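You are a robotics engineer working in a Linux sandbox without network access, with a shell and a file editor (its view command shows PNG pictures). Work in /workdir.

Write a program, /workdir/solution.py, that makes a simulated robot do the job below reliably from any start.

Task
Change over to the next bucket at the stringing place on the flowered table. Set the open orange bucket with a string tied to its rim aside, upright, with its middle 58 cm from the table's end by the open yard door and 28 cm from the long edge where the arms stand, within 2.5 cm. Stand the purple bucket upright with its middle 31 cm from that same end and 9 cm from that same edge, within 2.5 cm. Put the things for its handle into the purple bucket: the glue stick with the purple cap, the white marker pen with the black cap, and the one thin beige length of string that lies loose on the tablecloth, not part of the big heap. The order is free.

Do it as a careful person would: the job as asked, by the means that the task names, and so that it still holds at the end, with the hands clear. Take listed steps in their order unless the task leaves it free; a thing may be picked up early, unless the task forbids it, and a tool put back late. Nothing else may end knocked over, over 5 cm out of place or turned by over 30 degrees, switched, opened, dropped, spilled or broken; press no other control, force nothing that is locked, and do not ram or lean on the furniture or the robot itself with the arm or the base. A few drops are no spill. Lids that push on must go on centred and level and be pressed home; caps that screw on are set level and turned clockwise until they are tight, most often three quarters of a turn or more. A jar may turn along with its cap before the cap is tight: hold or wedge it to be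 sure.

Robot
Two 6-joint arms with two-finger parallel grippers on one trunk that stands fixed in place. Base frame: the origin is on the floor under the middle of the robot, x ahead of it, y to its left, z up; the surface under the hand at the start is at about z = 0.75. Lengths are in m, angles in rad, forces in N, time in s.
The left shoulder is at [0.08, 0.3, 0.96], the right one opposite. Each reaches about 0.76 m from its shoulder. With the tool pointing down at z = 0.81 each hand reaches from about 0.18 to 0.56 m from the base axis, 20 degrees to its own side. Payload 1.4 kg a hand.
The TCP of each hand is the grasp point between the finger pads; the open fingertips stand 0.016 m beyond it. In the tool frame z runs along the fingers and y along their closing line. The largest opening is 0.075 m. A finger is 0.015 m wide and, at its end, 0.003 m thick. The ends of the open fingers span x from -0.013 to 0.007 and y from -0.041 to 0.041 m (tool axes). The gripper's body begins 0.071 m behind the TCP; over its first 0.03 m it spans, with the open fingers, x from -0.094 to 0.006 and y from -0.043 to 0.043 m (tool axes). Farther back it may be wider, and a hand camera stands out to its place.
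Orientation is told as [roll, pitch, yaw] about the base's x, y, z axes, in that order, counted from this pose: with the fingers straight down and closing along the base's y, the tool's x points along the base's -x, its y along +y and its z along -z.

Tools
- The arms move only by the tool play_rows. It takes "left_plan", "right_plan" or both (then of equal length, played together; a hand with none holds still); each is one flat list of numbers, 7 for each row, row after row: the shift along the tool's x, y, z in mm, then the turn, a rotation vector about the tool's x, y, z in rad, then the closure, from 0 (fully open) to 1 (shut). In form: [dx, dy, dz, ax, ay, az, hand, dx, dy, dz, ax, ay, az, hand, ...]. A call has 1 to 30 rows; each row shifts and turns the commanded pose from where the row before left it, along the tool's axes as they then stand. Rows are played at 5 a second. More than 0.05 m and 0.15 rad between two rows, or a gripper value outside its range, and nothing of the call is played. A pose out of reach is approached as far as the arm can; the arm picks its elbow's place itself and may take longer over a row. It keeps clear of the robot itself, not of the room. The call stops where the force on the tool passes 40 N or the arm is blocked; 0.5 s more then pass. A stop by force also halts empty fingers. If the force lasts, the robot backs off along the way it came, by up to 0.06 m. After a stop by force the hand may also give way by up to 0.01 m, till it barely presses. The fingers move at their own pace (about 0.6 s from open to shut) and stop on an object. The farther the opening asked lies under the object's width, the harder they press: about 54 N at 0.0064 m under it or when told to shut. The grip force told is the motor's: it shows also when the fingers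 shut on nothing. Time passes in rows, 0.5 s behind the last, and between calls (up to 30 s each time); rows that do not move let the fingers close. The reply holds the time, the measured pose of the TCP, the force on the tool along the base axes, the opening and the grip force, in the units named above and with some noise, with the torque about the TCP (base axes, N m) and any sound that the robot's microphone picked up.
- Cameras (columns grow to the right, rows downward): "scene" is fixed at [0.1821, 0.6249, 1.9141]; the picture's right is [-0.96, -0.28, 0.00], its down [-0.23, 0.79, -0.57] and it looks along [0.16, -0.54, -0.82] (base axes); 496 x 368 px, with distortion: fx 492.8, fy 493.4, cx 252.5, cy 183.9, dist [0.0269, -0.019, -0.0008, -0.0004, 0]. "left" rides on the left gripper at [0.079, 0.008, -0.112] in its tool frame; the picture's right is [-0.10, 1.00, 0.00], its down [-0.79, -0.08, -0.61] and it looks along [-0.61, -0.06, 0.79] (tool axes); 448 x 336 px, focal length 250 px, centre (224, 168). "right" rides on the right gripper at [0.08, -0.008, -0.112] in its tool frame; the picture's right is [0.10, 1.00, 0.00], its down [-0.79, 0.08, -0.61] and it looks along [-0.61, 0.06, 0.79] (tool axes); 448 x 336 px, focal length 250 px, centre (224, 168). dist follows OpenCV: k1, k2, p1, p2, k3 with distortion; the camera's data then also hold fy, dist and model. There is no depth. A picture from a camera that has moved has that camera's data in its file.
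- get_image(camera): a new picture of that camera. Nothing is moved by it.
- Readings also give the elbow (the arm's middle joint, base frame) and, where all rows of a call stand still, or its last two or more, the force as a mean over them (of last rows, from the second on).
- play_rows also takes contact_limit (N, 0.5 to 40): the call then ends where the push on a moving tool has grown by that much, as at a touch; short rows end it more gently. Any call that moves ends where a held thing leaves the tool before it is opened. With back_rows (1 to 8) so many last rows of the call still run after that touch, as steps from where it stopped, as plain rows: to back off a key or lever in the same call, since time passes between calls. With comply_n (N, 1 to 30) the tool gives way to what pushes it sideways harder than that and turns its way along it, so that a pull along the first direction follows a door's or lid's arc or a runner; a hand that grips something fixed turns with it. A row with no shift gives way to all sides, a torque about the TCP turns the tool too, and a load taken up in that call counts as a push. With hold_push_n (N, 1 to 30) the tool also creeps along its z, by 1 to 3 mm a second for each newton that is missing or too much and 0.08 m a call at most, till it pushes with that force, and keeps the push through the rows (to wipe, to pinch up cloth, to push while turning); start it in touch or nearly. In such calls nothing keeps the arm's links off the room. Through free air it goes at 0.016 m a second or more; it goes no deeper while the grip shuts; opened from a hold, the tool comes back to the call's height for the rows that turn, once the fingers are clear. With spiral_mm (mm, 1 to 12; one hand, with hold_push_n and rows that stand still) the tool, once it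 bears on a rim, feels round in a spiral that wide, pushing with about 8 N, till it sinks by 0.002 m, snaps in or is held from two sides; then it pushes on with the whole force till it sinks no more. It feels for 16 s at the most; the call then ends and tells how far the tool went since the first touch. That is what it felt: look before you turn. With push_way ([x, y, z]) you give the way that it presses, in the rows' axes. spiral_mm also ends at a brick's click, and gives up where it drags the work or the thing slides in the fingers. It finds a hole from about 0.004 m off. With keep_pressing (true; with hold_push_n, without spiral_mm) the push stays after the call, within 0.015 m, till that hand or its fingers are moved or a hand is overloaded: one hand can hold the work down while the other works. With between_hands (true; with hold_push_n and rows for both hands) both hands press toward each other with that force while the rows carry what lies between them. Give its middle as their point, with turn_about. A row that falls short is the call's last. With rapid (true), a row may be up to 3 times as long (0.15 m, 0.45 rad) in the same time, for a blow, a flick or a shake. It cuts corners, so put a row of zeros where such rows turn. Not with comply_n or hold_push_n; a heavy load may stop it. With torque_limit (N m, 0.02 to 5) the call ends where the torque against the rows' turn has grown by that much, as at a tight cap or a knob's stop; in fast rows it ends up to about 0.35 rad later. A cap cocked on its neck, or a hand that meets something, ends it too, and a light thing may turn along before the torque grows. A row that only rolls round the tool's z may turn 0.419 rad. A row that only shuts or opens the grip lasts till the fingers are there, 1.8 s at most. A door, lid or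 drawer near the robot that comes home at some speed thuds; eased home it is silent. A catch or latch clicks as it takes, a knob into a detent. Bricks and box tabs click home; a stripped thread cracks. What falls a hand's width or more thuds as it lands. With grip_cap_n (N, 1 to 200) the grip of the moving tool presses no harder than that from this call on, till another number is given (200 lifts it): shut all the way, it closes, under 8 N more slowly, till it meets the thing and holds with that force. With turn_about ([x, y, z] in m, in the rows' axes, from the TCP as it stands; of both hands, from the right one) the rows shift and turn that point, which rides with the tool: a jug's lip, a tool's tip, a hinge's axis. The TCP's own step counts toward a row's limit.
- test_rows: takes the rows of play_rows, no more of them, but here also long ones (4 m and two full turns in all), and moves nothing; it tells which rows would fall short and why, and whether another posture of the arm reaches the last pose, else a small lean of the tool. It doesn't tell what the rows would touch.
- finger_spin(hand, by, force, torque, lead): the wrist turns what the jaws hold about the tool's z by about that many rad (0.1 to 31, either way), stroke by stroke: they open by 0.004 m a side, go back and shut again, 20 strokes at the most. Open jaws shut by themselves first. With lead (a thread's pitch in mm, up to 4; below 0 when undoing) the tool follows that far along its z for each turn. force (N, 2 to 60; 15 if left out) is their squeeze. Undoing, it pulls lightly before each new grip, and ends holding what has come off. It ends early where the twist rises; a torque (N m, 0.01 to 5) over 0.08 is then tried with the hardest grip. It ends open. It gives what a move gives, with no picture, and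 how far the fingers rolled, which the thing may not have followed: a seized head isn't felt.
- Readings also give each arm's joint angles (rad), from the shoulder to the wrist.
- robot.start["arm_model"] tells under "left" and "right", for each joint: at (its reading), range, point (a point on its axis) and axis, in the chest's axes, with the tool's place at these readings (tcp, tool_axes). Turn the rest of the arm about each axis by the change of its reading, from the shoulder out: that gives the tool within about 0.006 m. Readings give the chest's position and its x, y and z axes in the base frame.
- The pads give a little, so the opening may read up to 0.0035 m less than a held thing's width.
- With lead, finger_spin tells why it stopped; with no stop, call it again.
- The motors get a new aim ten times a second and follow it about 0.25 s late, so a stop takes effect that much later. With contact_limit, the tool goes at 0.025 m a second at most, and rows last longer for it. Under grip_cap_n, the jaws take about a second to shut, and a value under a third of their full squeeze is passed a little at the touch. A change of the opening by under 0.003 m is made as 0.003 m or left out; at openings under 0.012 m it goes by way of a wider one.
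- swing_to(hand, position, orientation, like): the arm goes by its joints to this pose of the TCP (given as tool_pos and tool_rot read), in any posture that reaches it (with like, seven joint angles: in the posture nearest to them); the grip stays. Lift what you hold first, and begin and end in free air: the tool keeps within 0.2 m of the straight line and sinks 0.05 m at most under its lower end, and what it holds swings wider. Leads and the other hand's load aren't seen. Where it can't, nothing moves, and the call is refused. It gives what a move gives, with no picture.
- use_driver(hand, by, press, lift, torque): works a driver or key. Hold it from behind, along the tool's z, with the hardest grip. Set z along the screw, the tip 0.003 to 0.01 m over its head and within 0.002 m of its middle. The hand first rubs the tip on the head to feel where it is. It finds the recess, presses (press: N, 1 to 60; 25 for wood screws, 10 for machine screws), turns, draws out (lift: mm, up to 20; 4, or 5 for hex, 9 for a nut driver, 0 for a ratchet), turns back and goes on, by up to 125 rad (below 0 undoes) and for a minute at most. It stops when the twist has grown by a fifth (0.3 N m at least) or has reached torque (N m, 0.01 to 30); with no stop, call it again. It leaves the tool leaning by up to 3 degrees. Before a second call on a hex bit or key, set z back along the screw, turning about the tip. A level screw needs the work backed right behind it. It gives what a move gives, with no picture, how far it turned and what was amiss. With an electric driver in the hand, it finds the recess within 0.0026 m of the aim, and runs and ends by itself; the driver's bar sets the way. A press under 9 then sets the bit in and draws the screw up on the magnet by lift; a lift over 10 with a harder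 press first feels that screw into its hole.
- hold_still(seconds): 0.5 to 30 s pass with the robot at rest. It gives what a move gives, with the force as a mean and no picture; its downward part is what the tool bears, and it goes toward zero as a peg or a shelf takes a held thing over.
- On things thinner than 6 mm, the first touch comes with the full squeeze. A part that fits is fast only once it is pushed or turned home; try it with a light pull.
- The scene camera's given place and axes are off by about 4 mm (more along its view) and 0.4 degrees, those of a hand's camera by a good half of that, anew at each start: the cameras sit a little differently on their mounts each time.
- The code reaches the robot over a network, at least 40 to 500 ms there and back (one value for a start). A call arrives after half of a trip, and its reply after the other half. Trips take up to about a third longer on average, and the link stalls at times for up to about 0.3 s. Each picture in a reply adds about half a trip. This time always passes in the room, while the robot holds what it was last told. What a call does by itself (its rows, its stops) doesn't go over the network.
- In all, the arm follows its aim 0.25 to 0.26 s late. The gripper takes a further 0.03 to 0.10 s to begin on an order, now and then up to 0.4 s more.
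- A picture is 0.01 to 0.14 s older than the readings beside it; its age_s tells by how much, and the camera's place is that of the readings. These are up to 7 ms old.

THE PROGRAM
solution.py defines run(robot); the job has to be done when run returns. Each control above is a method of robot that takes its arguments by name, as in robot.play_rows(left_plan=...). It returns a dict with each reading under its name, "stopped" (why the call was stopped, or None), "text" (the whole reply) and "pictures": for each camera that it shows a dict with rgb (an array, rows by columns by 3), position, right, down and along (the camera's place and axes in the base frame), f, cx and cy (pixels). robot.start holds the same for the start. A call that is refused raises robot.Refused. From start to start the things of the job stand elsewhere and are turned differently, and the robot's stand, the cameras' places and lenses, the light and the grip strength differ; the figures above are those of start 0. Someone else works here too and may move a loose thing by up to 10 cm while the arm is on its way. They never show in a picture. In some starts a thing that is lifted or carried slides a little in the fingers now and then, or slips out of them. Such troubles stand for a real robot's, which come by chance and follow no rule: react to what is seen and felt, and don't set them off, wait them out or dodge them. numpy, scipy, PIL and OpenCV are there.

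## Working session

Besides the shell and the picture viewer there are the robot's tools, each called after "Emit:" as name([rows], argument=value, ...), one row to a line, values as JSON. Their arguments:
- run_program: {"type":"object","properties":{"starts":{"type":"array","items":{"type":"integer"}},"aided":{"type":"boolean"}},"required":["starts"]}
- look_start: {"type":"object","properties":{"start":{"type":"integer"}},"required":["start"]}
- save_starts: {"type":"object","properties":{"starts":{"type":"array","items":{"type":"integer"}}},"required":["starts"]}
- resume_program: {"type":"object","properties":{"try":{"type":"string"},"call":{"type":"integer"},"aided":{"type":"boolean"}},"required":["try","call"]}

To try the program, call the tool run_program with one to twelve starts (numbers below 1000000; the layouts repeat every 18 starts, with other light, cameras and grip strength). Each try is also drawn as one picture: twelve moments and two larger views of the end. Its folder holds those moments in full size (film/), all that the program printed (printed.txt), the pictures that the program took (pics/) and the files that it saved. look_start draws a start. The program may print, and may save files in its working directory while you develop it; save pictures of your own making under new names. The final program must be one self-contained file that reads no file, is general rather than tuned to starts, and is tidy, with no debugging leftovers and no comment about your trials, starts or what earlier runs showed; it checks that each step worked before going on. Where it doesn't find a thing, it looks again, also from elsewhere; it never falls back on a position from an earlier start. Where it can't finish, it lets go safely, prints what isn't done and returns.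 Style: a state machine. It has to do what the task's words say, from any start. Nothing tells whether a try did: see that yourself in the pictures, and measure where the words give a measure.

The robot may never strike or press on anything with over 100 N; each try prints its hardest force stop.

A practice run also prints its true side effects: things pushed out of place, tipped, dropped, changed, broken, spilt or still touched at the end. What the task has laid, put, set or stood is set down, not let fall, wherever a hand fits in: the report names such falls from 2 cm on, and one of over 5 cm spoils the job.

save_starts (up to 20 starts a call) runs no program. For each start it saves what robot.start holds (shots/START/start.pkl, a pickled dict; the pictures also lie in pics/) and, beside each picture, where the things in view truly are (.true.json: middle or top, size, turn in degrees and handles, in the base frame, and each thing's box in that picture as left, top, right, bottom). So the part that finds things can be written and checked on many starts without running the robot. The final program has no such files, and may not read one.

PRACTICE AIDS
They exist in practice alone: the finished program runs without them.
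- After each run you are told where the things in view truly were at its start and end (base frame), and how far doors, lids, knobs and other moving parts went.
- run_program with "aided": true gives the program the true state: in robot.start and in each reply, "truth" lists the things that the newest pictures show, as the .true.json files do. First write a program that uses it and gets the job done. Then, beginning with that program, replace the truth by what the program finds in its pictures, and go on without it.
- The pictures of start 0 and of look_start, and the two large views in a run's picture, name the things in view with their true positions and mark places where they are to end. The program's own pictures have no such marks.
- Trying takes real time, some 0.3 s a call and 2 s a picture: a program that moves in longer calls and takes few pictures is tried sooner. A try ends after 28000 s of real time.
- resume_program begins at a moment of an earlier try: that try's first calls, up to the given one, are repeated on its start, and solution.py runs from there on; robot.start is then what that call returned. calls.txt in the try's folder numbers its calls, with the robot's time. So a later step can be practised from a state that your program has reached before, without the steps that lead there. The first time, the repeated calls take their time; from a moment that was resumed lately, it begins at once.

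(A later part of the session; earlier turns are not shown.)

Emit:
run_program(starts=[760,761,762,763,764,765,766,767,768,769,770,771], aided=false)

```text
start 760: the program ran to its end; ended at 500 s after 248 calls; force stops 0; side effects: none; picture: runs/064_start760/film.png
truly, at the start (base frame, m): paper bucket with a string middle [0.415, 0.01, 0.826], turned -66.0 degrees; work table top [0.6, -0.19, 0.75], turned -90.0 degrees; paper bucket middle [0.59, 0.05, 0.825], turned -90.0 degrees; glue stick middle [0.379, -0.171, 0.798], turned -123.0 degrees; marker pen middle [0.37, -0.13, 0.759], turned 0.0 degrees; stray string middle [0.387, 0.321, 0.751]; bundle string middle [0.445, -0.285, 0.78]; bundle string middle [0.441, -0.282, 0.778]; bundle string middle [0.447, -0.283, 0.78]; bundle string middle [0.443, -0.277, 0.779]; bundle string middle [0.447, -0.285, 0.779]; bundle string middle [0.448, -0.276, 0.78]; bundle string middle [0.451, -0.277, 0.779]; bundle string middle [0.451, -0.273, 0.78]; bundle string middle [0.449, -0.276, 0.777]; string offcut middle [0.376, -0.313, 0.766]
truly, at the end (base frame, m): paper bucket with a string middle [0.58, -0.146, 0.826], turned -90.0 degrees; work table top [0.6, -0.19, 0.75], turned -90.0 degrees; paper bucket middle [0.389, 0.121, 0.825], turned -91.0 degrees; glue stick middle [0.364, 0.093, 0.807], turned 5.0 degrees; marker pen middle [0.387, 0.119, 0.781], turned 100.0 degrees; stray string middle [0.396, 0.159, 0.759]; string offcut middle [0.362, -0.403, 0.782]; long loose string middle [0.452, -0.414, 0.803]; string heap middle [0.454, -0.412, 0.773]; string offcut middle [0.376, -0.313, 0.766]; tumbler middle [0.39, -0.73, 0.796], turned -90.0 degrees; bundle string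 middle [0.445, -0.285, 0.78]; bundle string middle [0.441, -0.282, 0.778]; bundle string middle [0.447, -0.285, 0.779]; bundle string middle [0.447, -0.283, 0.78]; bundle string middle [0.443, -0.277, 0.779]
The job is done.

start 761: the program ran to its end; ended at 481 s after 255 calls; force stops 0; side effects: marker pen was let fall 2 cm into its place; picture: runs/064_start761/film.png
truly, at the start (base frame, m): paper bucket with a string middle [0.365, -0.04, 0.826], turned -66.0 degrees; work table top [0.55, -0.24, 0.75], turned -90.0 degrees; paper bucket middle [0.54, 0.0, 0.825], turned -90.0 degrees; glue stick middle [0.33, -0.251, 0.798], turned -29.0 degrees; marker pen middle [0.32, -0.18, 0.759], turned 0.0 degrees; stray string middle [0.337, 0.271, 0.751]; bundle string middle [0.405, -0.324, 0.781]; bundle string middle [0.401, -0.323, 0.78]; bundle string middle [0.409, -0.316, 0.779]; bundle string middle [0.398, -0.326, 0.78]; bundle string middle [0.411, -0.318, 0.779]; bundle string middle [0.409, -0.321, 0.779]; bundle string middle [0.404, -0.322, 0.779]; bundle string middle [0.401, -0.327, 0.779]; bundle string middle [0.393, -0.327, 0.779]; bundle string middle [0.41, -0.317, 0.777]
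truly, at the end (base frame, m): paper bucket with a string middle [0.53, -0.189, 0.826], turned -90.0 degrees; paper bucket middle [0.338, 0.084, 0.825], turned -68.0 degrees; glue stick middle [0.363, 0.065, 0.807], turned 176.0 degrees; marker pen middle [0.339, 0.085, 0.78], turned 74.0 degrees; stray string middle [0.295, 0.08, 0.76]; string offcut middle [0.312, -0.453, 0.782]; long loose string middle [0.402, -0.464, 0.803]; string heap middle [0.404, -0.462, 0.773]; string offcut middle [0.326, -0.363, 0.766]; bundle string middle [0.395, -0.335, 0.78]; bundle string middle [0.391, -0.332, 0.778]; bundle string middle [0.397, -0.335, 0.779]; bundle string middle [0.397, -0.333, 0.78]; bundle string middle [0.393, -0.327, 0.779]; bundle string middle [0.398, -0.326, 0.78]; bundle string middle [0.401, -0.327, 0.779]
The job is done.

start 762: the program ran to its end; ended at 391 s after 193 calls; force stops 0; side effects: none; picture: runs/064_start762/film.png
truly, at the start (base frame, m): paper bucket with a string middle [0.387, -0.05, 0.826], turned 102.0 degrees; work table top [0.6, -0.24, 0.75], turned -90.0 degrees; paper bucket middle [0.59, 0.0, 0.825], turned -90.0 degrees; glue stick middle [0.362, -0.227, 0.798], turned 110.0 degrees; marker pen middle [0.37, -0.18, 0.759], turned 0.0 degrees; stray string middle [0.387, 0.271, 0.751]; bundle string middle [0.443, -0.327, 0.779]; bundle string middle [0.448, -0.326, 0.78]; bundle string middle [0.441, -0.332, 0.778]; bundle string middle [0.451, -0.323, 0.78]; bundle string middle [0.445, -0.335, 0.78]; bundle string middle [0.447, -0.333, 0.78]; bundle string middle [0.451, -0.327, 0.779]; bundle string middle [0.455, -0.324, 0.781]; bundle string middle [0.447, -0.335, 0.779]; bundle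 string middle [0.449, -0.326, 0.777]
truly, at the end (base frame, m): paper bucket with a string middle [0.578, -0.182, 0.826], turned 74.0 degrees; paper bucket middle [0.393, 0.079, 0.825], turned -76.0 degrees; glue stick middle [0.346, 0.097, 0.808], turned 142.0 degrees; marker pen middle [0.393, 0.077, 0.78], turned 66.0 degrees; stray string middle [0.373, 0.065, 0.759]; string offcut middle [0.362, -0.453, 0.782]; long loose string middle [0.452, -0.464, 0.803]; string offcut middle [0.376, -0.363, 0.766]; string heap middle [0.454, -0.462, 0.773]; bundle string middle [0.445, -0.335, 0.78]; bundle string middle [0.441, -0.332, 0.778]; bundle string middle [0.447, -0.335, 0.779]; bundle string middle [0.447, -0.333, 0.78]; bundle string middle [0.443, -0.327, 0.779]; bundle string middle [0.448, -0.326, 0.78]; bundle string middle [0.451, -0.327, 0.779]
The job is done.

start 763: the program ran to its end; ended at 432 s after 216 calls; force stops 0; side effects: none; picture: runs/064_start763/film.png
truly, at the start (base frame, m): paper bucket with a string middle [0.365, -0.09, 0.826], turned -66.0 degrees; work table top [0.55, -0.29, 0.75], turned -90.0 degrees; paper bucket middle [0.54, -0.05, 0.825], turned -90.0 degrees; glue stick middle [0.307, -0.308, 0.798], turned -134.0 degrees; marker pen middle [0.32, -0.23, 0.759], turned 0.0 degrees; stray string middle [0.337, 0.221, 0.751]; bundle string middle [0.409, -0.366, 0.779]; bundle string middle [0.411, -0.368, 0.779]; bundle string middle [0.414, -0.366, 0.777]; bundle string middle [0.401, -0.373, 0.78]; bundle string middle [0.41, -0.367, 0.777]; bundle string middle [0.409, -0.371, 0.779]; bundle string middle [0.405, -0.374, 0.781]; bundle string middle [0.404, -0.372, 0.779];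 bundle string middle [0.398, -0.376, 0.78]; bundle string middle [0.405, -0.371, 0.777]
truly, at the end (base frame, m): paper bucket with a string middle [0.53, -0.233, 0.826], turned -95.0 degrees; work table top [0.55, -0.29, 0.75], turned -90.0 degrees; paper bucket middle [0.341, 0.032, 0.825], turned -67.0 degrees; glue stick middle [0.324, -0.005, 0.807], turned 7.0 degrees; marker pen middle [0.342, 0.028, 0.78], turned -8.0 degrees; stray string middle [0.311, 0.047, 0.759]; string offcut middle [0.312, -0.503, 0.782]; long loose string middle [0.402, -0.514, 0.803]; string offcut middle [0.326, -0.413, 0.766]; string heap middle [0.404, -0.512, 0.773]; bundle string middle [0.395, -0.385, 0.78]; bundle string middle [0.391, -0.382, 0.778]; bundle string middle [0.397, -0.385, 0.779]; bundle string middle [0.397, -0.383, 0.78]; bundle string middle [0.393, -0.377, 0.779]; bundle string middle [0.398, -0.376, 0.78]
The job is done.

start 764: the program ran to its end; ended at 539 s after 268 calls; force stops 0; side effects: none; picture: runs/064_start764/film.png
truly, at the start (base frame, m): paper bucket with a string middle [0.346, -0.103, 0.826], turned 177.0 degrees; work table top [0.55, -0.29, 0.75], turned -90.0 degrees; paper bucket middle [0.54, -0.05, 0.825], turned -90.0 degrees; glue stick middle [0.273, -0.318, 0.798], turned 103.0 degrees; marker pen middle [0.32, -0.23, 0.759], turned 0.0 degrees; stray string middle [0.337, 0.221, 0.751]; bundle string middle [0.409, -0.366, 0.779]; bundle string middle [0.411, -0.368, 0.779]; bundle string middle [0.414, -0.366, 0.777]; bundle string middle [0.401, -0.373, 0.78]; bundle string middle [0.41, -0.367, 0.777]; bundle string middle [0.409, -0.371, 0.779]; bundle string middle [0.405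, -0.374, 0.781]; bundle string middle [0.404, -0.372, 0.779]; bundle string middle [0.398, -0.376, 0.78]; bundle string middle [0.405, -0.371, 0.777]
truly, at the end (base frame, m): paper bucket with a string middle [0.528, -0.238, 0.826], turned 149.0 degrees; paper bucket middle [0.34, 0.028, 0.825], turned -71.0 degrees; glue stick middle [0.353, -0.012, 0.807], turned 121.0 degrees; marker pen middle [0.341, 0.028, 0.78], turned 17.0 degrees; stray string middle [0.31, 0.028, 0.76]; string offcut middle [0.312, -0.503, 0.782]; long loose string middle [0.402, -0.514, 0.803]; string offcut middle [0.326, -0.413, 0.766]; string heap middle [0.404, -0.512, 0.773]; bundle string middle [0.395, -0.385, 0.78]; bundle string middle [0.391, -0.382, 0.778]; bundle string middle [0.397, -0.385, 0.779]; bundle string middle [0.397, -0.383, 0.78]; bundle string middle [0.393, -0.377, 0.779]; bundle string middle [0.398, -0.376, 0.78]; bundle string middle [0.401, -0.377, 0.779]
CARRY_ITEM: the right arm was stopped: stopped in row 6 (right hand): the held thing left the tool; the commanded pose is now the measured one
GRIP_ITEM: the marker pen is not between the fingers
The job is done.

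start 765: the program ran to its end; ended at 387 s after 213 calls; force stops 0; side effects: none; picture: runs/064_start765/film.png
truly, at the start (base frame, m): paper bucket with a string middle [0.365, -0.04, 0.826], turned -66.0 degrees; work table top [0.55, -0.24, 0.75], turned -90.0 degrees; paper bucket middle [0.54, 0.0, 0.825], turned -90.0 degrees; glue stick middle [0.271, -0.281, 0.798], turned 48.0 degrees; marker pen middle [0.32, -0.18, 0.759], turned 0.0 degrees; stray string middle [0.337, 0.271, 0.751]; bundle string middle [0.405, -0.324, 0.781]; bundle string middle [0.401, -0.323, 0.78]; bundle string middle [0.398, -0.326, 0.78]; bundle string middle [0.409, -0.316, 0.779]; bundle string middle [0.411, -0.318, 0.779]; bundle string middle [0.409, -0.321, 0.779]; bundle string middle [0.404, -0.322, 0.779]; bundle string middle [0.401, -0.327, 0.779]; bundle string middle [0.393, -0.327, 0.779]; bundle string middle [0.41, -0.317, 0.777]
truly, at the end (base frame, m): paper bucket with a string middle [0.527, -0.192, 0.826], turned -96.0 degrees; paper bucket middle [0.344, 0.073, 0.825], turned -69.0 degrees; glue stick middle [0.307, 0.043, 0.807], turned 161.0 degrees; marker pen middle [0.345, 0.07, 0.78], turned -4.0 degrees; stray string middle [0.327, 0.035, 0.763]; string offcut middle [0.312, -0.453, 0.782]; long loose string middle [0.402, -0.464, 0.803]; string heap middle [0.404, -0.462, 0.773]; string offcut middle [0.326, -0.363, 0.766]; bundle string middle [0.395, -0.335, 0.78]; bundle string middle [0.391, -0.332, 0.778]; bundle string middle [0.397, -0.335, 0.779]; bundle string middle [0.397, -0.333, 0.78]; bundle string middle [0.393, -0.327, 0.779]; bundle string middle [0.398, -0.326, 0.78]; bundle string middle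 [0.401, -0.327, 0.779]
The job is done.

start 766: the program ran to its end; ended at 461 s after 244 calls; force stops 0; side effects: none; picture: runs/064_start766/film.png
truly, at the start (base frame, m): paper bucket with a string middle [0.315, 0.01, 0.826], turned -66.0 degrees; paper bucket middle [0.49, 0.05, 0.825], turned -90.0 degrees; glue stick middle [0.218, -0.2, 0.798], turned 66.0 degrees; marker pen middle [0.281, -0.129, 0.759], turned 180.0 degrees; stray string middle [0.287, 0.321, 0.751]; string offcut middle [0.401, -0.31, 0.791]; bundle string middle [0.355, -0.274, 0.781]; bundle string middle [0.359, -0.271, 0.779]; bundle string middle [0.361, -0.268, 0.779]; bundle string middle [0.351, -0.277, 0.779]; bundle string middle [0.359, -0.266, 0.779]; bundle string middle [0.351, -0.273, 0.78]; bundle string middle [0.364, -0.266, 0.777]; bundle string middle [0.347, -0.283, 0.78]; bundle string middle [0.353, -0.277, 0.778]; bundle string middle [0.348, -0.276, 0.78]
truly, at the end (base frame, m): paper bucket with a string middle [0.479, -0.137, 0.826], turned -92.0 degrees; paper bucket middle [0.286, 0.128, 0.825], turned -62.0 degrees; glue stick middle [0.277, 0.097, 0.807], turned 143.0 degrees; marker pen middle [0.287, 0.131, 0.78], turned 167.0 degrees; stray string middle [0.278, 0.147, 0.76]; string offcut middle [0.262, -0.403, 0.782]; long loose string middle [0.352, -0.414, 0.803]; string heap middle [0.354, -0.412, 0.773]; tumbler middle [0.29, -0.73, 0.796], turned -90.0 degrees; bundle string middle [0.344, -0.285, 0.78]; bundle string middle [0.346, -0.284, 0.779]; bundle string middle [0.34, -0.282, 0.778]; bundle string middle [0.346, -0.282, 0.78]; bundle string middle [0.342, -0.276, 0.779]; bundle string middle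 [0.346, -0.275, 0.78]; bundle string middle [0.35, -0.271, 0.78]
The job is done.

start 767: the program ran to its end; ended at 381 s after 199 calls; force stops 0; side effects: none; picture: runs/064_start767/film.png
truly, at the start (base frame, m): paper bucket with a string middle [0.415, -0.04, 0.826], turned -66.0 degrees; work table top [0.6, -0.24, 0.75], turned -90.0 degrees; paper bucket middle [0.59, 0.0, 0.825], turned -90.0 degrees; glue stick middle [0.367, -0.235, 0.798], turned -98.0 degrees; marker pen middle [0.37, -0.18, 0.759], turned 0.0 degrees; stray string middle [0.387, 0.271, 0.751]; bundle string middle [0.443, -0.327, 0.779]; bundle string middle [0.448, -0.326, 0.78]; bundle string middle [0.451, -0.323, 0.78]; bundle string middle [0.441, -0.332, 0.778]; bundle string middle [0.445, -0.335, 0.78]; bundle string middle [0.447, -0.333, 0.78]; bundle string middle [0.451, -0.327, 0.779]; bundle string middle [0.455, -0.324, 0.781]; bundle string middle [0.449, -0.326, 0.777]; bundle string middle [0.447, -0.335, 0.779]
truly, at the end (base frame, m): paper bucket with a string middle [0.581, -0.183, 0.826], turned -91.0 degrees; paper bucket middle [0.39, 0.08, 0.825], turned -72.0 degrees; glue stick middle [0.353, 0.095, 0.807], turned -48.0 degrees; marker pen middle [0.395, 0.077, 0.78], turned 65.0 degrees; stray string middle [0.407, 0.107, 0.759]; string offcut middle [0.362, -0.453, 0.782]; long loose string middle [0.452, -0.464, 0.803]; string offcut middle [0.376, -0.363, 0.766]; string heap middle [0.454, -0.462, 0.773]; bundle string middle [0.445, -0.335, 0.78]; bundle string middle [0.441, -0.332, 0.778]; bundle string middle [0.447, -0.335, 0.779]; bundle string middle [0.447, -0.333, 0.78]; bundle string middle [0.443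, -0.327, 0.779]; bundle string middle [0.448, -0.326, 0.78]; bundle string middle [0.451, -0.327, 0.779]
The job is done.

start 768: the program ran to its end; ended at 499 s after 267 calls; force stops 0; side effects: none; picture: runs/064_start768/film.png
truly, at the start (base frame, m): paper bucket with a string middle [0.365, -0.09, 0.826], turned -66.0 degrees; work table top [0.55, -0.29, 0.75], turned -90.0 degrees; paper bucket middle [0.54, -0.05, 0.825], turned -90.0 degrees; glue stick middle [0.292, -0.302, 0.798], turned 155.0 degrees; marker pen middle [0.32, -0.23, 0.759], turned 0.0 degrees; stray string middle [0.337, 0.221, 0.751]; bundle string middle [0.409, -0.366, 0.779]; bundle string middle [0.411, -0.368, 0.779]; bundle string middle [0.414, -0.366, 0.777]; bundle string middle [0.401, -0.373, 0.78]; bundle string middle [0.41, -0.367, 0.777]; bundle string middle [0.409, -0.371, 0.779]; bundle string middle [0.405, -0.374, 0.781]; bundle string middle [0.404, -0.372, 0.779]; bundle string middle [0.398, -0.376, 0.78]; bundle string middle [0.405, -0.371, 0.777]
truly, at the end (base frame, m): paper bucket with a string middle [0.532, -0.237, 0.826], turned -90.0 degrees; paper bucket middle [0.339, 0.032, 0.825], turned -62.0 degrees; glue stick middle [0.312, 0.056, 0.807], turned -171.0 degrees; marker pen middle [0.341, 0.031, 0.78], turned 36.0 degrees; stray string middle [0.31, 0.032, 0.761]; string offcut middle [0.312, -0.503, 0.782]; long loose string middle [0.402, -0.514, 0.803]; string offcut middle [0.326, -0.413, 0.766]; string heap middle [0.404, -0.512, 0.773]; bundle string middle [0.395, -0.385, 0.78]; bundle string middle [0.391, -0.382, 0.778]; bundle string middle [0.397, -0.385, 0.779]; bundle string middle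 [0.397, -0.383, 0.78]; bundle string middle [0.393, -0.377, 0.779]; bundle string middle [0.398, -0.376, 0.78]; bundle string middle [0.401, -0.377, 0.779]
The job is done.

start 769: the program ran to its end; ended at 417 s after 231 calls; force stops 0; side effects: none; picture: runs/064_start769/film.png
truly, at the start (base frame, m): paper bucket with a string middle [0.365, 0.01, 0.826], turned -66.0 degrees; work table top [0.55, -0.19, 0.75], turned -90.0 degrees; paper bucket middle [0.54, 0.05, 0.825], turned -90.0 degrees; glue stick middle [0.262, -0.205, 0.798], turned 159.0 degrees; marker pen middle [0.32, -0.13, 0.759], turned 0.0 degrees; stray string middle [0.337, 0.321, 0.751]; bundle string middle [0.395, -0.285, 0.78]; bundle string middle [0.397, -0.283, 0.78]; bundle string middle [0.397, -0.285, 0.779]; bundle string middle [0.398, -0.276, 0.78]; bundle string middle [0.405, -0.274, 0.781]; bundle string middle [0.401, -0.277, 0.779]; bundle string middle [0.393, -0.277, 0.779]; bundle string middle [0.401, -0.273, 0.78]; bundle string middle [0.391, -0.282, 0.778]; string offcut middle [0.451, -0.31, 0.791]
truly, at the end (base frame, m): paper bucket with a string middle [0.529, -0.141, 0.826], turned -51.0 degrees; paper bucket middle [0.337, 0.133, 0.825], turned -93.0 degrees; glue stick middle [0.3, 0.126, 0.807], turned -129.0 degrees; marker pen middle [0.339, 0.134, 0.78], turned 91.0 degrees; stray string middle [0.295, 0.136, 0.76]; string offcut middle [0.312, -0.403, 0.782]; long loose string middle [0.402, -0.414, 0.803]; string heap middle [0.404, -0.412, 0.773]; tumbler middle [0.34, -0.73, 0.796], turned -90.0 degrees; bundle string middle [0.395, -0.285, 0.78]; bundle string middle [0.397, -0.285, 0.779]; bundle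 string middle [0.391, -0.282, 0.778]; bundle string middle [0.397, -0.283, 0.78]; bundle string middle [0.393, -0.277, 0.779]; bundle string middle [0.398, -0.276, 0.78]; string offcut middle [0.451, -0.31, 0.791]
The job is done.

start 770: the program ran to its end; ended at 444 s after 221 calls; force stops 0; side effects: none; picture: runs/064_start770/film.png
truly, at the start (base frame, m): paper bucket with a string middle [0.365, 0.01, 0.826], turned -66.0 degrees; paper bucket middle [0.54, 0.05, 0.825], turned -90.0 degrees; glue stick middle [0.299, -0.176, 0.798], turned -173.0 degrees; marker pen middle [0.32, -0.13, 0.759], turned 0.0 degrees; stray string middle [0.337, 0.321, 0.751]; bundle string middle [0.395, -0.285, 0.78]; bundle string middle [0.397, -0.283, 0.78]; bundle string middle [0.398, -0.276, 0.78]; bundle string middle [0.397, -0.285, 0.779]; bundle string middle [0.405, -0.274, 0.781]; bundle string middle [0.401, -0.277, 0.779]; bundle string middle [0.393, -0.277, 0.779]; bundle string middle [0.401, -0.273, 0.78]; bundle string middle [0.391, -0.282, 0.778]; string offcut middle [0.451, -0.31, 0.791]; bundle string middle [0.403, -0.277, 0.778]
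truly, at the end (base frame, m): paper bucket with a string middle [0.53, -0.14, 0.826], turned -49.0 degrees; paper bucket middle [0.334, 0.131, 0.825], turned -67.0 degrees; glue stick middle [0.309, 0.093, 0.807], turned -54.0 degrees; marker pen middle [0.334, 0.132, 0.78], turned 116.0 degrees; stray string middle [0.311, 0.11, 0.759]; string offcut middle [0.312, -0.403, 0.782]; long loose string middle [0.402, -0.414, 0.803]; string heap middle [0.404, -0.412, 0.773]; string offcut middle [0.326, -0.313, 0.766]; tumbler middle [0.34, -0.73, 0.796], turned -90.0 degrees; bundle string middle [0.395, -0.285, 0.78]; bundle string middle [0.397, -0.285, 0.779]; bundle string middle [0.391, -0.282, 0.778]; bundle string middle [0.397, -0.283, 0.78]; bundle string middle [0.393, -0.277, 0.779]; bundle string middle [0.398, -0.276, 0.78]
The job is done.

start 771: the program ran to its end; ended at 424 s after 217 calls; force stops 0; side effects: none; picture: runs/064_start771/film.png
truly, at the start (base frame, m): paper bucket with a string middle [0.365, -0.04, 0.826], turned -66.0 degrees; work table top [0.55, -0.24, 0.75], turned -90.0 degrees; paper bucket middle [0.54, 0.0, 0.825], turned -90.0 degrees; glue stick middle [0.282, -0.258, 0.798], turned 45.0 degrees; marker pen middle [0.32, -0.18, 0.759], turned 0.0 degrees; stray string middle [0.337, 0.271, 0.751]; bundle string middle [0.405, -0.324, 0.781]; bundle string middle [0.401, -0.323, 0.78]; bundle string middle [0.398, -0.326, 0.78]; bundle string middle [0.409, -0.316, 0.779]; bundle string middle [0.411, -0.318, 0.779]; bundle string middle [0.409, -0.321, 0.779]; bundle string middle [0.401, -0.327, 0.779]; bundle string middle [0.393, -0.327, 0.779]; bundle string middle [0.404,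 -0.322, 0.779]; bundle string middle [0.397, -0.333, 0.78]
truly, at the end (base frame, m): paper bucket with a string middle [0.522, -0.187, 0.826], turned -87.0 degrees; paper bucket middle [0.336, 0.081, 0.825], turned -67.0 degrees; glue stick middle [0.305, 0.068, 0.807], turned 144.0 degrees; marker pen middle [0.338, 0.083, 0.78], turned -20.0 degrees; stray string middle [0.307, 0.086, 0.759]; string offcut middle [0.312, -0.453, 0.782]; long loose string middle [0.402, -0.464, 0.803]; string heap middle [0.404, -0.462, 0.773]; string offcut middle [0.326, -0.363, 0.766]; bundle string middle [0.395, -0.335, 0.78]; bundle string middle [0.391, -0.332, 0.778]; bundle string middle [0.397, -0.335, 0.779]; bundle string middle [0.397, -0.333, 0.78]; bundle string middle [0.393, -0.327, 0.779]; bundle string middle [0.398, -0.326, 0.78]; bundle string middle [0.401, -0.327, 0.779]
The job is done.
```

Emit:
run_program(starts=[772,773,774,775,776,777,778,779,780,781,782,783], aided=false)

```text
start 772: the program ran to its end; ended at 515 s after 287 calls; force stops 0; side effects: none; picture: runs/065_start772/film.png
truly, at the start (base frame, m): paper bucket with a string middle [0.415, -0.09, 0.826], turned -66.0 degrees; work table top [0.6, -0.29, 0.75], turned -90.0 degrees; paper bucket middle [0.59, -0.05, 0.825], turned -90.0 degrees; glue stick middle [0.359, -0.276, 0.798], turned -110.0 degrees; marker pen middle [0.37, -0.23, 0.759], turned 0.0 degrees; stray string middle [0.387, 0.221, 0.751]; bundle string middle [0.443, -0.377, 0.779]; bundle string middle [0.451, -0.373, 0.78]; bundle string middle [0.448, -0.376, 0.78]; bundle string middle [0.459, -0.366, 0.779]; bundle string middle [0.455, -0.374, 0.781]; bundle string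 middle [0.454, -0.372, 0.779]; string offcut middle [0.443, -0.326, 0.755]; bundle string middle [0.451, -0.377, 0.779]; bundle string middle [0.461, -0.368, 0.779]; bundle string middle [0.441, -0.382, 0.778]
truly, at the end (base frame, m): paper bucket with a string middle [0.575, -0.241, 0.826], turned -98.0 degrees; work table top [0.6, -0.29, 0.75], turned -90.0 degrees; paper bucket middle [0.383, 0.029, 0.825], turned -69.0 degrees; glue stick middle [0.341, 0.024, 0.807], turned -25.0 degrees; marker pen middle [0.384, 0.029, 0.779], turned 59.0 degrees; stray string middle [0.355, 0.012, 0.759]; string offcut middle [0.362, -0.503, 0.782]; string offcut middle [0.376, -0.413, 0.766]; long loose string middle [0.452, -0.514, 0.803]; string heap middle [0.454, -0.512, 0.773]; bundle string middle [0.445, -0.385, 0.78]; bundle string middle [0.441, -0.382, 0.778]; bundle string middle [0.447, -0.385, 0.779]; bundle string middle [0.447, -0.383, 0.78]; bundle string middle [0.443, -0.377, 0.779]; bundle string middle [0.447, -0.376, 0.78]
The job is done.

start 773: the program ran to its end; ended at 411 s after 220 calls; force stops 0; side effects: none; picture: runs/065_start773/film.png
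truly, at the start (base frame, m): paper bucket with a string middle [0.415, -0.04, 0.826], turned -66.0 degrees; work table top [0.6, -0.24, 0.75], turned -90.0 degrees; paper bucket middle [0.59, 0.0, 0.825], turned -90.0 degrees; glue stick middle [0.368, -0.291, 0.798], turned 14.0 degrees; marker pen middle [0.37, -0.18, 0.759], turned 0.0 degrees; stray string middle [0.387, 0.271, 0.751]; bundle string middle [0.443, -0.327, 0.779]; bundle string middle [0.448, -0.326, 0.78]; bundle string middle [0.451, -0.323, 0.78]; bundle string middle [0.441, -0.332, 0.778]; bundle string middle [0.445, -0.335, 0.78]; bundle string middle [0.447, -0.333, 0.78]; bundle string middle [0.451, -0.327, 0.779]; bundle string middle [0.455, -0.324, 0.781]; bundle string middle [0.449, -0.326, 0.777]; bundle string middle [0.447, -0.335, 0.779]
truly, at the end (base frame, m): paper bucket with a string middle [0.578, -0.19, 0.826], turned -92.0 degrees; paper bucket middle [0.384, 0.076, 0.825], turned -92.0 degrees; glue stick middle [0.346, 0.07, 0.807], turned 108.0 degrees; marker pen middle [0.386, 0.074, 0.781], turned 84.0 degrees; stray string middle [0.377, 0.114, 0.76]; string offcut middle [0.362, -0.453, 0.782]; long loose string middle [0.452, -0.464, 0.803]; string offcut middle [0.376, -0.363, 0.766]; string heap middle [0.454, -0.462, 0.773]; bundle string middle [0.445, -0.335, 0.78]; bundle string middle [0.441, -0.332, 0.778]; bundle string middle [0.447, -0.335, 0.779]; bundle string middle [0.447, -0.333, 0.78]; bundle string middle [0.443, -0.327, 0.779]; bundle string middle [0.448, -0.326, 0.78]; bundle string middle [0.451, -0.327, 0.779]
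The job is done.

start 774: the program ran to its end; ended at 455 s after 245 calls; force stops 0; side effects: none; picture: runs/065_start774/film.png
truly, at the start (base frame, m): paper bucket with a string middle [0.4, -0.092, 0.826], turned -94.0 degrees; work table top [0.6, -0.29, 0.75], turned -90.0 degrees; paper bucket middle [0.59, -0.05, 0.825], turned -90.0 degrees; glue stick middle [0.374, -0.281, 0.798], turned 112.0 degrees; marker pen middle [0.37, -0.23, 0.759], turned 0.0 degrees; stray string middle [0.387, 0.221, 0.751]; bundle string middle [0.451, -0.373, 0.78]; bundle string middle [0.443, -0.377, 0.779]; bundle string middle [0.448, -0.376, 0.78]; bundle string middle [0.459, -0.366, 0.779]; bundle string middle [0.455, -0.374, 0.781]; bundle string middle [0.454, -0.372, 0.779]; string offcut middle [0.443, -0.326, 0.755]; bundle string middle [0.461, -0.368, 0.779]; bundle string middle [0.451, -0.377, 0.779]; bundle string middle [0.455, -0.371, 0.777]
truly, at the end (base frame, m): paper bucket with a string middle [0.584, -0.239, 0.826], turned -128.0 degrees; paper bucket middle [0.386, 0.034, 0.825], turned -71.0 degrees; glue stick middle [0.363, 0.008, 0.807], turned 54.0 degrees; marker pen middle [0.387, 0.035, 0.78], turned -11.0 degrees; stray string middle [0.363, 0.006, 0.76]; string offcut middle [0.362, -0.503, 0.782]; string offcut middle [0.376, -0.413, 0.766]; long loose string middle [0.452, -0.514, 0.803]; string heap middle [0.454, -0.512, 0.773]; bundle string middle [0.445, -0.385, 0.78]; bundle string middle [0.441, -0.382, 0.778]; bundle string middle [0.447, -0.385, 0.779]; bundle string middle [0.447, -0.383, 0.78]; bundle string middle [0.443, -0.377, 0.779]; bundle string middle [0.448, -0.376, 0.78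]; bundle string middle [0.451, -0.377, 0.779]
The job is done.

start 775: the program ran to its end; ended at 486 s after 257 calls; force stops 0; side effects: none; picture: runs/065_start775/film.png
truly, at the start (base frame, m): paper bucket with a string middle [0.295, 0.01, 0.826], turned 177.0 degrees; work table top [0.5, -0.19, 0.75], turned -90.0 degrees; paper bucket middle [0.49, 0.05, 0.825], turned -90.0 degrees; glue stick middle [0.263, -0.231, 0.798], turned 174.0 degrees; marker pen middle [0.27, -0.13, 0.759], turned 0.0 degrees; stray string middle [0.287, 0.321, 0.751]; string offcut middle [0.401, -0.31, 0.791]; bundle string middle [0.355, -0.274, 0.781]; bundle string middle [0.359, -0.271, 0.779]; bundle string middle [0.361, -0.268, 0.779]; bundle string middle [0.351, -0.277, 0.779]; bundle string middle [0.359, -0.266, 0.779]; bundle string middle [0.351, -0.273, 0.78]; bundle string middle [0.364, -0.266, 0.777]; bundle string middle [0.347, -0.283, 0.78]; bundle string middle [0.353, -0.277, 0.778]
truly, at the end (base frame, m): paper bucket with a string middle [0.478, -0.138, 0.826], turned 111.0 degrees; paper bucket middle [0.292, 0.129, 0.825], turned -65.0 degrees; glue stick middle [0.253, 0.129, 0.807], turned -115.0 degrees; marker pen middle [0.294, 0.128, 0.78], turned 50.0 degrees; stray string middle [0.305, 0.153, 0.759]; string offcut middle [0.262, -0.403, 0.782]; long loose string middle [0.352, -0.414, 0.803]; string heap middle [0.354, -0.412, 0.773]; string offcut middle [0.276, -0.313, 0.766]; tumbler middle [0.29, -0.73, 0.796], turned -90.0 degrees; bundle string middle [0.345, -0.285, 0.78]; string offcut middle [0.401, -0.31, 0.791]; bundle string middle [0.347, -0.285, 0.779]; bundle string middle [0.347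, -0.283, 0.78]; bundle string middle [0.341, -0.282, 0.778]; bundle string middle [0.343, -0.277, 0.779]
The job is done.

start 776: the program ran to its end; ended at 450 s after 209 calls; force stops 0; side effects: none; picture: runs/065_start776/film.png
truly, at the start (base frame, m): paper bucket with a string middle [0.415, -0.04, 0.826], turned -66.0 degrees; work table top [0.6, -0.24, 0.75], turned -90.0 degrees; paper bucket middle [0.59, 0.0, 0.825], turned -90.0 degrees; glue stick middle [0.355, -0.25, 0.798], turned -126.0 degrees; marker pen middle [0.37, -0.18, 0.759], turned 0.0 degrees; stray string middle [0.387, 0.271, 0.751]; bundle string middle [0.443, -0.327, 0.779]; bundle string middle [0.448, -0.326, 0.78]; bundle string middle [0.451, -0.323, 0.78]; bundle string middle [0.441, -0.332, 0.778]; bundle string middle [0.445, -0.335, 0.78]; bundle string middle [0.447, -0.333, 0.78]; bundle string middle [0.451, -0.327, 0.779]; bundle string middle [0.455, -0.324, 0.781]; bundle string middle [0.449, -0.326, 0.777]; bundle string middle [0.447, -0.335, 0.779]
truly, at the end (base frame, m): paper bucket with a string middle [0.578, -0.188, 0.826], turned -90.0 degrees; work table top [0.6, -0.24, 0.75], turned -90.0 degrees; paper bucket middle [0.383, 0.08, 0.825], turned -65.0 degrees; glue stick middle [0.346, 0.1, 0.807], turned -77.0 degrees; marker pen middle [0.379, 0.05, 0.816], turned 70.0 degrees; stray string middle [0.352, 0.056, 0.76]; string offcut middle [0.362, -0.453, 0.782]; long loose string middle [0.452, -0.464, 0.803]; string offcut middle [0.376, -0.363, 0.766]; string heap middle [0.454, -0.462, 0.773]; bundle string middle [0.445, -0.335, 0.78]; bundle string middle [0.441, -0.332, 0.778]; bundle string middle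 [0.447, -0.335, 0.779]; bundle string middle [0.447, -0.333, 0.78]; bundle string middle [0.443, -0.327, 0.779]; bundle string middle [0.448, -0.326, 0.78]
The job is done.

start 777: the program ran to its end; ended at 538 s after 285 calls; force stops 0; side effects: none; picture: runs/065_start777/film.png
truly, at the start (base frame, m): paper bucket with a string middle [0.315, 0.01, 0.826], turned -66.0 degrees; work table top [0.5, -0.19, 0.75], turned -90.0 degrees; paper bucket middle [0.49, 0.05, 0.825], turned -90.0 degrees; glue stick middle [0.282, -0.235, 0.798], turned 49.0 degrees; marker pen middle [0.27, -0.13, 0.759], turned 0.0 degrees; stray string middle [0.287, 0.321, 0.751]; string offcut middle [0.401, -0.31, 0.791]; bundle string middle [0.355, -0.274, 0.781]; bundle string middle [0.359, -0.271, 0.779]; bundle string middle [0.361, -0.268, 0.779]; bundle string middle [0.359, -0.266, 0.779]; bundle string middle [0.364, -0.266, 0.777]; bundle string middle [0.351, -0.277, 0.779]; bundle string middle [0.351, -0.273, 0.78]; bundle string middle [0.353, -0.277, 0.778]; bundle string middle [0.347, -0.283, 0.78]
truly, at the end (base frame, m): paper bucket with a string middle [0.481, -0.14, 0.826], turned -90.0 degrees; paper bucket middle [0.286, 0.136, 0.825], turned -65.0 degrees; glue stick middle [0.272, 0.103, 0.807], turned 157.0 degrees; marker pen middle [0.287, 0.134, 0.779], turned 3.0 degrees; stray string middle [0.29, 0.171, 0.76]; string offcut middle [0.262, -0.403, 0.782]; long loose string middle [0.352, -0.414, 0.803]; string heap middle [0.354, -0.412, 0.773]; string offcut middle [0.276, -0.313, 0.766]; tumbler middle [0.29, -0.73, 0.796], turned -90.0 degrees; bundle string middle [0.345, -0.285, 0.78]; string offcut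 middle [0.401, -0.31, 0.791]; bundle string middle [0.347, -0.285, 0.779]; bundle string middle [0.347, -0.283, 0.78]; bundle string middle [0.341, -0.282, 0.778]; bundle string middle [0.343, -0.277, 0.779]
The job is done.

start 778: the program ran to its end; ended at 459 s after 227 calls; force stops 0; side effects: none; picture: runs/065_start778/film.png
truly, at the start (base frame, m): paper bucket with a string middle [0.415, 0.01, 0.826], turned -66.0 degrees; work table top [0.6, -0.19, 0.75], turned -90.0 degrees; paper bucket middle [0.59, 0.05, 0.825], turned -90.0 degrees; glue stick middle [0.379, -0.171, 0.798], turned -123.0 degrees; marker pen middle [0.37, -0.13, 0.759], turned 0.0 degrees; stray string middle [0.387, 0.321, 0.751]; bundle string middle [0.445, -0.285, 0.78]; bundle string middle [0.441, -0.282, 0.778]; bundle string middle [0.447, -0.283, 0.78]; bundle string middle [0.443, -0.277, 0.779]; bundle string middle [0.447, -0.285, 0.779]; bundle string middle [0.448, -0.276, 0.78]; bundle string middle [0.451, -0.277, 0.779]; bundle string middle [0.451, -0.273, 0.78]; bundle string middle [0.449, -0.276, 0.777]; string offcut middle [0.376, -0.313, 0.766]
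truly, at the end (base frame, m): paper bucket with a string middle [0.577, -0.139, 0.826], turned -90.0 degrees; paper bucket middle [0.395, 0.128, 0.825], turned -89.0 degrees; glue stick middle [0.416, 0.115, 0.792], turned -84.0 degrees; marker pen middle [0.398, 0.126, 0.78], turned 61.0 degrees; stray string middle [0.364, 0.131, 0.759]; string offcut middle [0.362, -0.403, 0.782]; long loose string middle [0.452, -0.414, 0.803]; string heap middle [0.454, -0.412, 0.773]; string offcut middle [0.376, -0.313, 0.766]; tumbler middle [0.39, -0.73, 0.796], turned -90.0 degrees; bundle string middle [0.445, -0.285, 0.78]; bundle string middle [0.441, -0.282, 0.778]; bundle string middle [0.447, -0.285, 0.779]; bundle string middle [0.447, -0.283, 0.78]; bundle string middle [0.443, -0.277, 0.779]; bundle string middle [0.448, -0.276, 0.78]
The job is done.

start 779: the program ran to its end; ended at 510 s after 276 calls; force stops 0; side effects: none; picture: runs/065_start779/film.png
truly, at the start (base frame, m): paper bucket with a string middle [0.365, -0.04, 0.826], turned -66.0 degrees; work table top [0.55, -0.24, 0.75], turned -90.0 degrees; paper bucket middle [0.54, 0.0, 0.825], turned -90.0 degrees; glue stick middle [0.33, -0.251, 0.798], turned -29.0 degrees; marker pen middle [0.32, -0.18, 0.759], turned 0.0 degrees; stray string middle [0.337, 0.271, 0.751]; bundle string middle [0.405, -0.324, 0.781]; bundle string middle [0.401, -0.323, 0.78]; bundle string middle [0.398, -0.326, 0.78]; bundle string middle [0.409, -0.316, 0.779]; bundle string middle [0.411, -0.318, 0.779]; bundle string middle [0.409, -0.321, 0.779]; bundle string middle [0.401, -0.327, 0.779]; bundle string middle [0.404, -0.322, 0.779]; bundle string middle [0.393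, -0.327, 0.779]; bundle string middle [0.397, -0.333, 0.78]
truly, at the end (base frame, m): paper bucket with a string middle [0.529, -0.183, 0.826], turned -87.0 degrees; paper bucket middle [0.341, 0.081, 0.825], turned -2.0 degrees; glue stick middle [0.337, 0.045, 0.807], turned 116.0 degrees; marker pen middle [0.342, 0.081, 0.782], turned -2.0 degrees; stray string middle [0.301, 0.086, 0.76]; string offcut middle [0.312, -0.453, 0.782]; long loose string middle [0.402, -0.464, 0.803]; string heap middle [0.404, -0.462, 0.773]; string offcut middle [0.326, -0.363, 0.766]; bundle string middle [0.395, -0.335, 0.78]; bundle string middle [0.391, -0.332, 0.778]; bundle string middle [0.397, -0.335, 0.779]; bundle string middle [0.397, -0.333, 0.78]; bundle string middle [0.393, -0.327, 0.779]; bundle string middle [0.398, -0.326, 0.78]; bundle string middle [0.401, -0.327, 0.779]
The job is done.

start 780: the program ran to its end; ended at 393 s after 213 calls; force stops 0; side effects: none; picture: runs/065_start780/film.png
truly, at the start (base frame, m): paper bucket with a string middle [0.387, -0.05, 0.826], turned 102.0 degrees; work table top [0.6, -0.24, 0.75], turned -90.0 degrees; paper bucket middle [0.59, 0.0, 0.825], turned -90.0 degrees; glue stick middle [0.362, -0.227, 0.798], turned 110.0 degrees; marker pen middle [0.37, -0.18, 0.759], turned 0.0 degrees; stray string middle [0.387, 0.271, 0.751]; bundle string middle [0.443, -0.327, 0.779]; bundle string middle [0.448, -0.326, 0.78]; bundle string middle [0.451, -0.323, 0.78]; bundle string middle [0.441, -0.332, 0.778]; bundle string middle [0.445, -0.335, 0.78]; bundle string middle [0.447, -0.333, 0.78]; bundle string middle [0.451, -0.327, 0.779]; bundle string middle [0.455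, -0.324, 0.781]; bundle string middle [0.449, -0.326, 0.777]; bundle string middle [0.447, -0.335, 0.779]
truly, at the end (base frame, m): paper bucket with a string middle [0.578, -0.19, 0.826], turned 78.0 degrees; paper bucket middle [0.379, 0.083, 0.825], turned -66.0 degrees; glue stick middle [0.333, 0.089, 0.807], turned 170.0 degrees; marker pen middle [0.374, 0.045, 0.82], turned 71.0 degrees; stray string middle [0.355, 0.064, 0.761]; string offcut middle [0.362, -0.453, 0.782]; long loose string middle [0.452, -0.464, 0.803]; string offcut middle [0.376, -0.363, 0.766]; string heap middle [0.454, -0.462, 0.773]; bundle string middle [0.445, -0.335, 0.78]; bundle string middle [0.441, -0.332, 0.778]; bundle string middle [0.447, -0.335, 0.779]; bundle string middle [0.447, -0.333, 0.78]; bundle string middle [0.443, -0.327, 0.779]; bundle string middle [0.448, -0.326, 0.78]; bundle string middle [0.451, -0.327, 0.779]
The job is done.

start 781: the program ran to its end; ended at 391 s after 217 calls; force stops 0; side effects: none; picture: runs/065_start781/film.png
truly, at the start (base frame, m): paper bucket with a string middle [0.365, -0.09, 0.826], turned -66.0 degrees; work table top [0.55, -0.29, 0.75], turned -90.0 degrees; paper bucket middle [0.54, -0.05, 0.825], turned -90.0 degrees; glue stick middle [0.307, -0.308, 0.798], turned -134.0 degrees; marker pen middle [0.32, -0.23, 0.759], turned 0.0 degrees; stray string middle [0.337, 0.221, 0.751]; bundle string middle [0.409, -0.366, 0.779]; bundle string middle [0.411, -0.368, 0.779]; bundle string middle [0.414, -0.366, 0.777]; bundle string middle [0.41, -0.367, 0.777]; bundle string middle [0.401, -0.373, 0.78]; bundle string middle [0.409, -0.371, 0.779]; bundle string middle [0.405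, -0.374, 0.781]; bundle string middle [0.404, -0.372, 0.779]; string offcut middle [0.411, -0.307, 0.757]; bundle string middle [0.405, -0.371, 0.777]
truly, at the end (base frame, m): paper bucket with a string middle [0.528, -0.232, 0.826], turned -93.0 degrees; paper bucket middle [0.342, 0.032, 0.825], turned -65.0 degrees; glue stick middle [0.323, -0.006, 0.807], turned 7.0 degrees; marker pen middle [0.342, 0.03, 0.78], turned -27.0 degrees; stray string middle [0.312, 0.046, 0.759]; string offcut middle [0.312, -0.503, 0.782]; long loose string middle [0.402, -0.514, 0.803]; string offcut middle [0.326, -0.413, 0.766]; string heap middle [0.404, -0.512, 0.773]; bundle string middle [0.394, -0.385, 0.78]; bundle string middle [0.391, -0.382, 0.778]; bundle string middle [0.396, -0.384, 0.779]; bundle string middle [0.396, -0.382, 0.78]; bundle string middle [0.392, -0.376, 0.779]; bundle string middle [0.397, -0.375, 0.78]; bundle string middle [0.4, -0.376, 0.779]
The job is done.

start 782: the program ran to its end; ended at 519 s after 241 calls; force stops 0; side effects: none; picture: runs/065_start782/film.png
truly, at the start (base frame, m): paper bucket with a string middle [0.346, -0.103, 0.826], turned 177.0 degrees; work table top [0.55, -0.29, 0.75], turned -90.0 degrees; paper bucket middle [0.54, -0.05, 0.825], turned -90.0 degrees; glue stick middle [0.273, -0.318, 0.798], turned 103.0 degrees; marker pen middle [0.32, -0.23, 0.759], turned 0.0 degrees; stray string middle [0.337, 0.221, 0.751]; bundle string middle [0.409, -0.366, 0.779]; bundle string middle [0.411, -0.368, 0.779]; bundle string middle [0.414, -0.366, 0.777]; bundle string middle [0.401, -0.373, 0.78]; bundle string middle [0.41, -0.367, 0.777]; bundle string middle [0.409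, -0.371, 0.779]; bundle string middle [0.405, -0.374, 0.781]; string offcut middle [0.411, -0.307, 0.757]; bundle string middle [0.404, -0.372, 0.779]; bundle string middle [0.398, -0.376, 0.78]
truly, at the end (base frame, m): paper bucket with a string middle [0.528, -0.238, 0.826], turned 108.0 degrees; paper bucket middle [0.335, 0.036, 0.825], turned -65.0 degrees; glue stick middle [0.341, 0.0, 0.807], turned 111.0 degrees; marker pen middle [0.333, 0.037, 0.781], turned 22.0 degrees; stray string middle [0.302, 0.042, 0.759]; string offcut middle [0.312, -0.503, 0.782]; long loose string middle [0.402, -0.514, 0.803]; string offcut middle [0.326, -0.413, 0.766]; string heap middle [0.404, -0.512, 0.773]; bundle string middle [0.395, -0.385, 0.78]; bundle string middle [0.391, -0.382, 0.778]; bundle string middle [0.397, -0.385, 0.779]; bundle string middle [0.397, -0.383, 0.78]; bundle string middle [0.393, -0.377, 0.779]; bundle string middle [0.398, -0.376, 0.78]; bundle string middle [0.401, -0.377, 0.779]
CARRY_ITEM: the right arm was stopped: stopped in row 7 (right hand): the held thing left the tool; the commanded pose is now the measured one
The job is done.

start 783: the program ran to its end; ended at 391 s after 216 calls; force stops 0; side effects: none; picture: runs/065_start783/film.png
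truly, at the start (base frame, m): paper bucket with a string middle [0.365, -0.04, 0.826], turned -66.0 degrees; work table top [0.55, -0.24, 0.75], turned -90.0 degrees; paper bucket middle [0.54, 0.0, 0.825], turned -90.0 degrees; glue stick middle [0.271, -0.281, 0.798], turned 48.0 degrees; marker pen middle [0.32, -0.18, 0.759], turned 0.0 degrees; stray string middle [0.337, 0.271, 0.751]; bundle string middle [0.405, -0.324, 0.781]; bundle string middle [0.401, -0.323, 0.78]; bundle string middle [0.398, -0.326, 0.78]; bundle string middle [0.409, -0.316, 0.779]; bundle string middle [0.411, -0.318, 0.779]; bundle string middle [0.409, -0.321, 0.779]; bundle string middle [0.404, -0.322, 0.779]; bundle string middle [0.401, -0.327, 0.779]; bundle string middle [0.393, -0.327, 0.779]; bundle string middle [0.41, -0.317, 0.777]
truly, at the end (base frame, m): paper bucket with a string middle [0.53, -0.19, 0.826], turned -96.0 degrees; paper bucket middle [0.34, 0.076, 0.825], turned -68.0 degrees; glue stick middle [0.312, 0.04, 0.807], turned 177.0 degrees; marker pen middle [0.34, 0.073, 0.78], turned -18.0 degrees; stray string middle [0.331, 0.055, 0.759]; string offcut middle [0.312, -0.453, 0.782]; long loose string middle [0.402, -0.464, 0.803]; string heap middle [0.404, -0.462, 0.773]; string offcut middle [0.326, -0.363, 0.766]; bundle string middle [0.395, -0.335, 0.78]; bundle string middle [0.391, -0.332, 0.778]; bundle string middle [0.397, -0.335, 0.779]; bundle string middle [0.397, -0.333, 0.78]; bundle string middle [0.393, -0.327, 0.779]; bundle string middle [0.398, -0.326, 0.78]; bundle string middle [0.401, -0.327, 0.779]
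The job is done.
```

```bash
cd /workdir && cmp solution.py tmp/final_v5.py && ls runs/065_start782 && cat runs/065_start782/printed.txt && cat runs/064_start764/printed.txt && grep -n -i -E "start [0-9]|layout|trial|earlier run|practice|tried|seen in|TODO|XXX" solution.py | head -20; grep -n "print(" solution.py
```

```text
calls.txt
film
film.png
pics
printed.txt
solution.py
CARRY_ITEM: the right arm was stopped: stopped in row 7 (right hand): the held thing left the tool; the commanded pose is now the measured one
The job is done.
CARRY_ITEM: the right arm was stopped: stopped in row 6 (right hand): the held thing left the tool; the commanded pose is now the measured one
GRIP_ITEM: the marker pen is not between the fingers
The job is done.
621:        self.trials = np.column_stack(combinations(across, across, np.linspace(-0.016, 0.016, 27)))
622:        self.scores = -norm(self.trials / (0.006, 0.006, 0.012))**2
626:        return shifted(self.given, axes_of(self.given) @ self.trials[self.scores.argmax()])
635:        shifts = (self.trials @ axes_of(self.given).T)[:, None]
870:                trials = [(centre + step * way, axis) for way in heading(degrees(0, 300, 60))]
872:                    trials += [(centre, turn(way * step * 12 * UP) @ axis) for way in (-1, 1)]
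873:                scores = [score(*trial) for trial in trials]
876:                best, (centre, axis) = max(scores), trials[np.argmax(scores)]
2084:        raise Setback(f'the {item.name} is not seen in the bucket')
1710:                print(f'{state.name}: {setback}')
2134:            print(f'The arm stays where it is: {setback}')
2140:        print('Not done: ' + '; '.join(undone) + '.' if undone else 'The job is done.')
```

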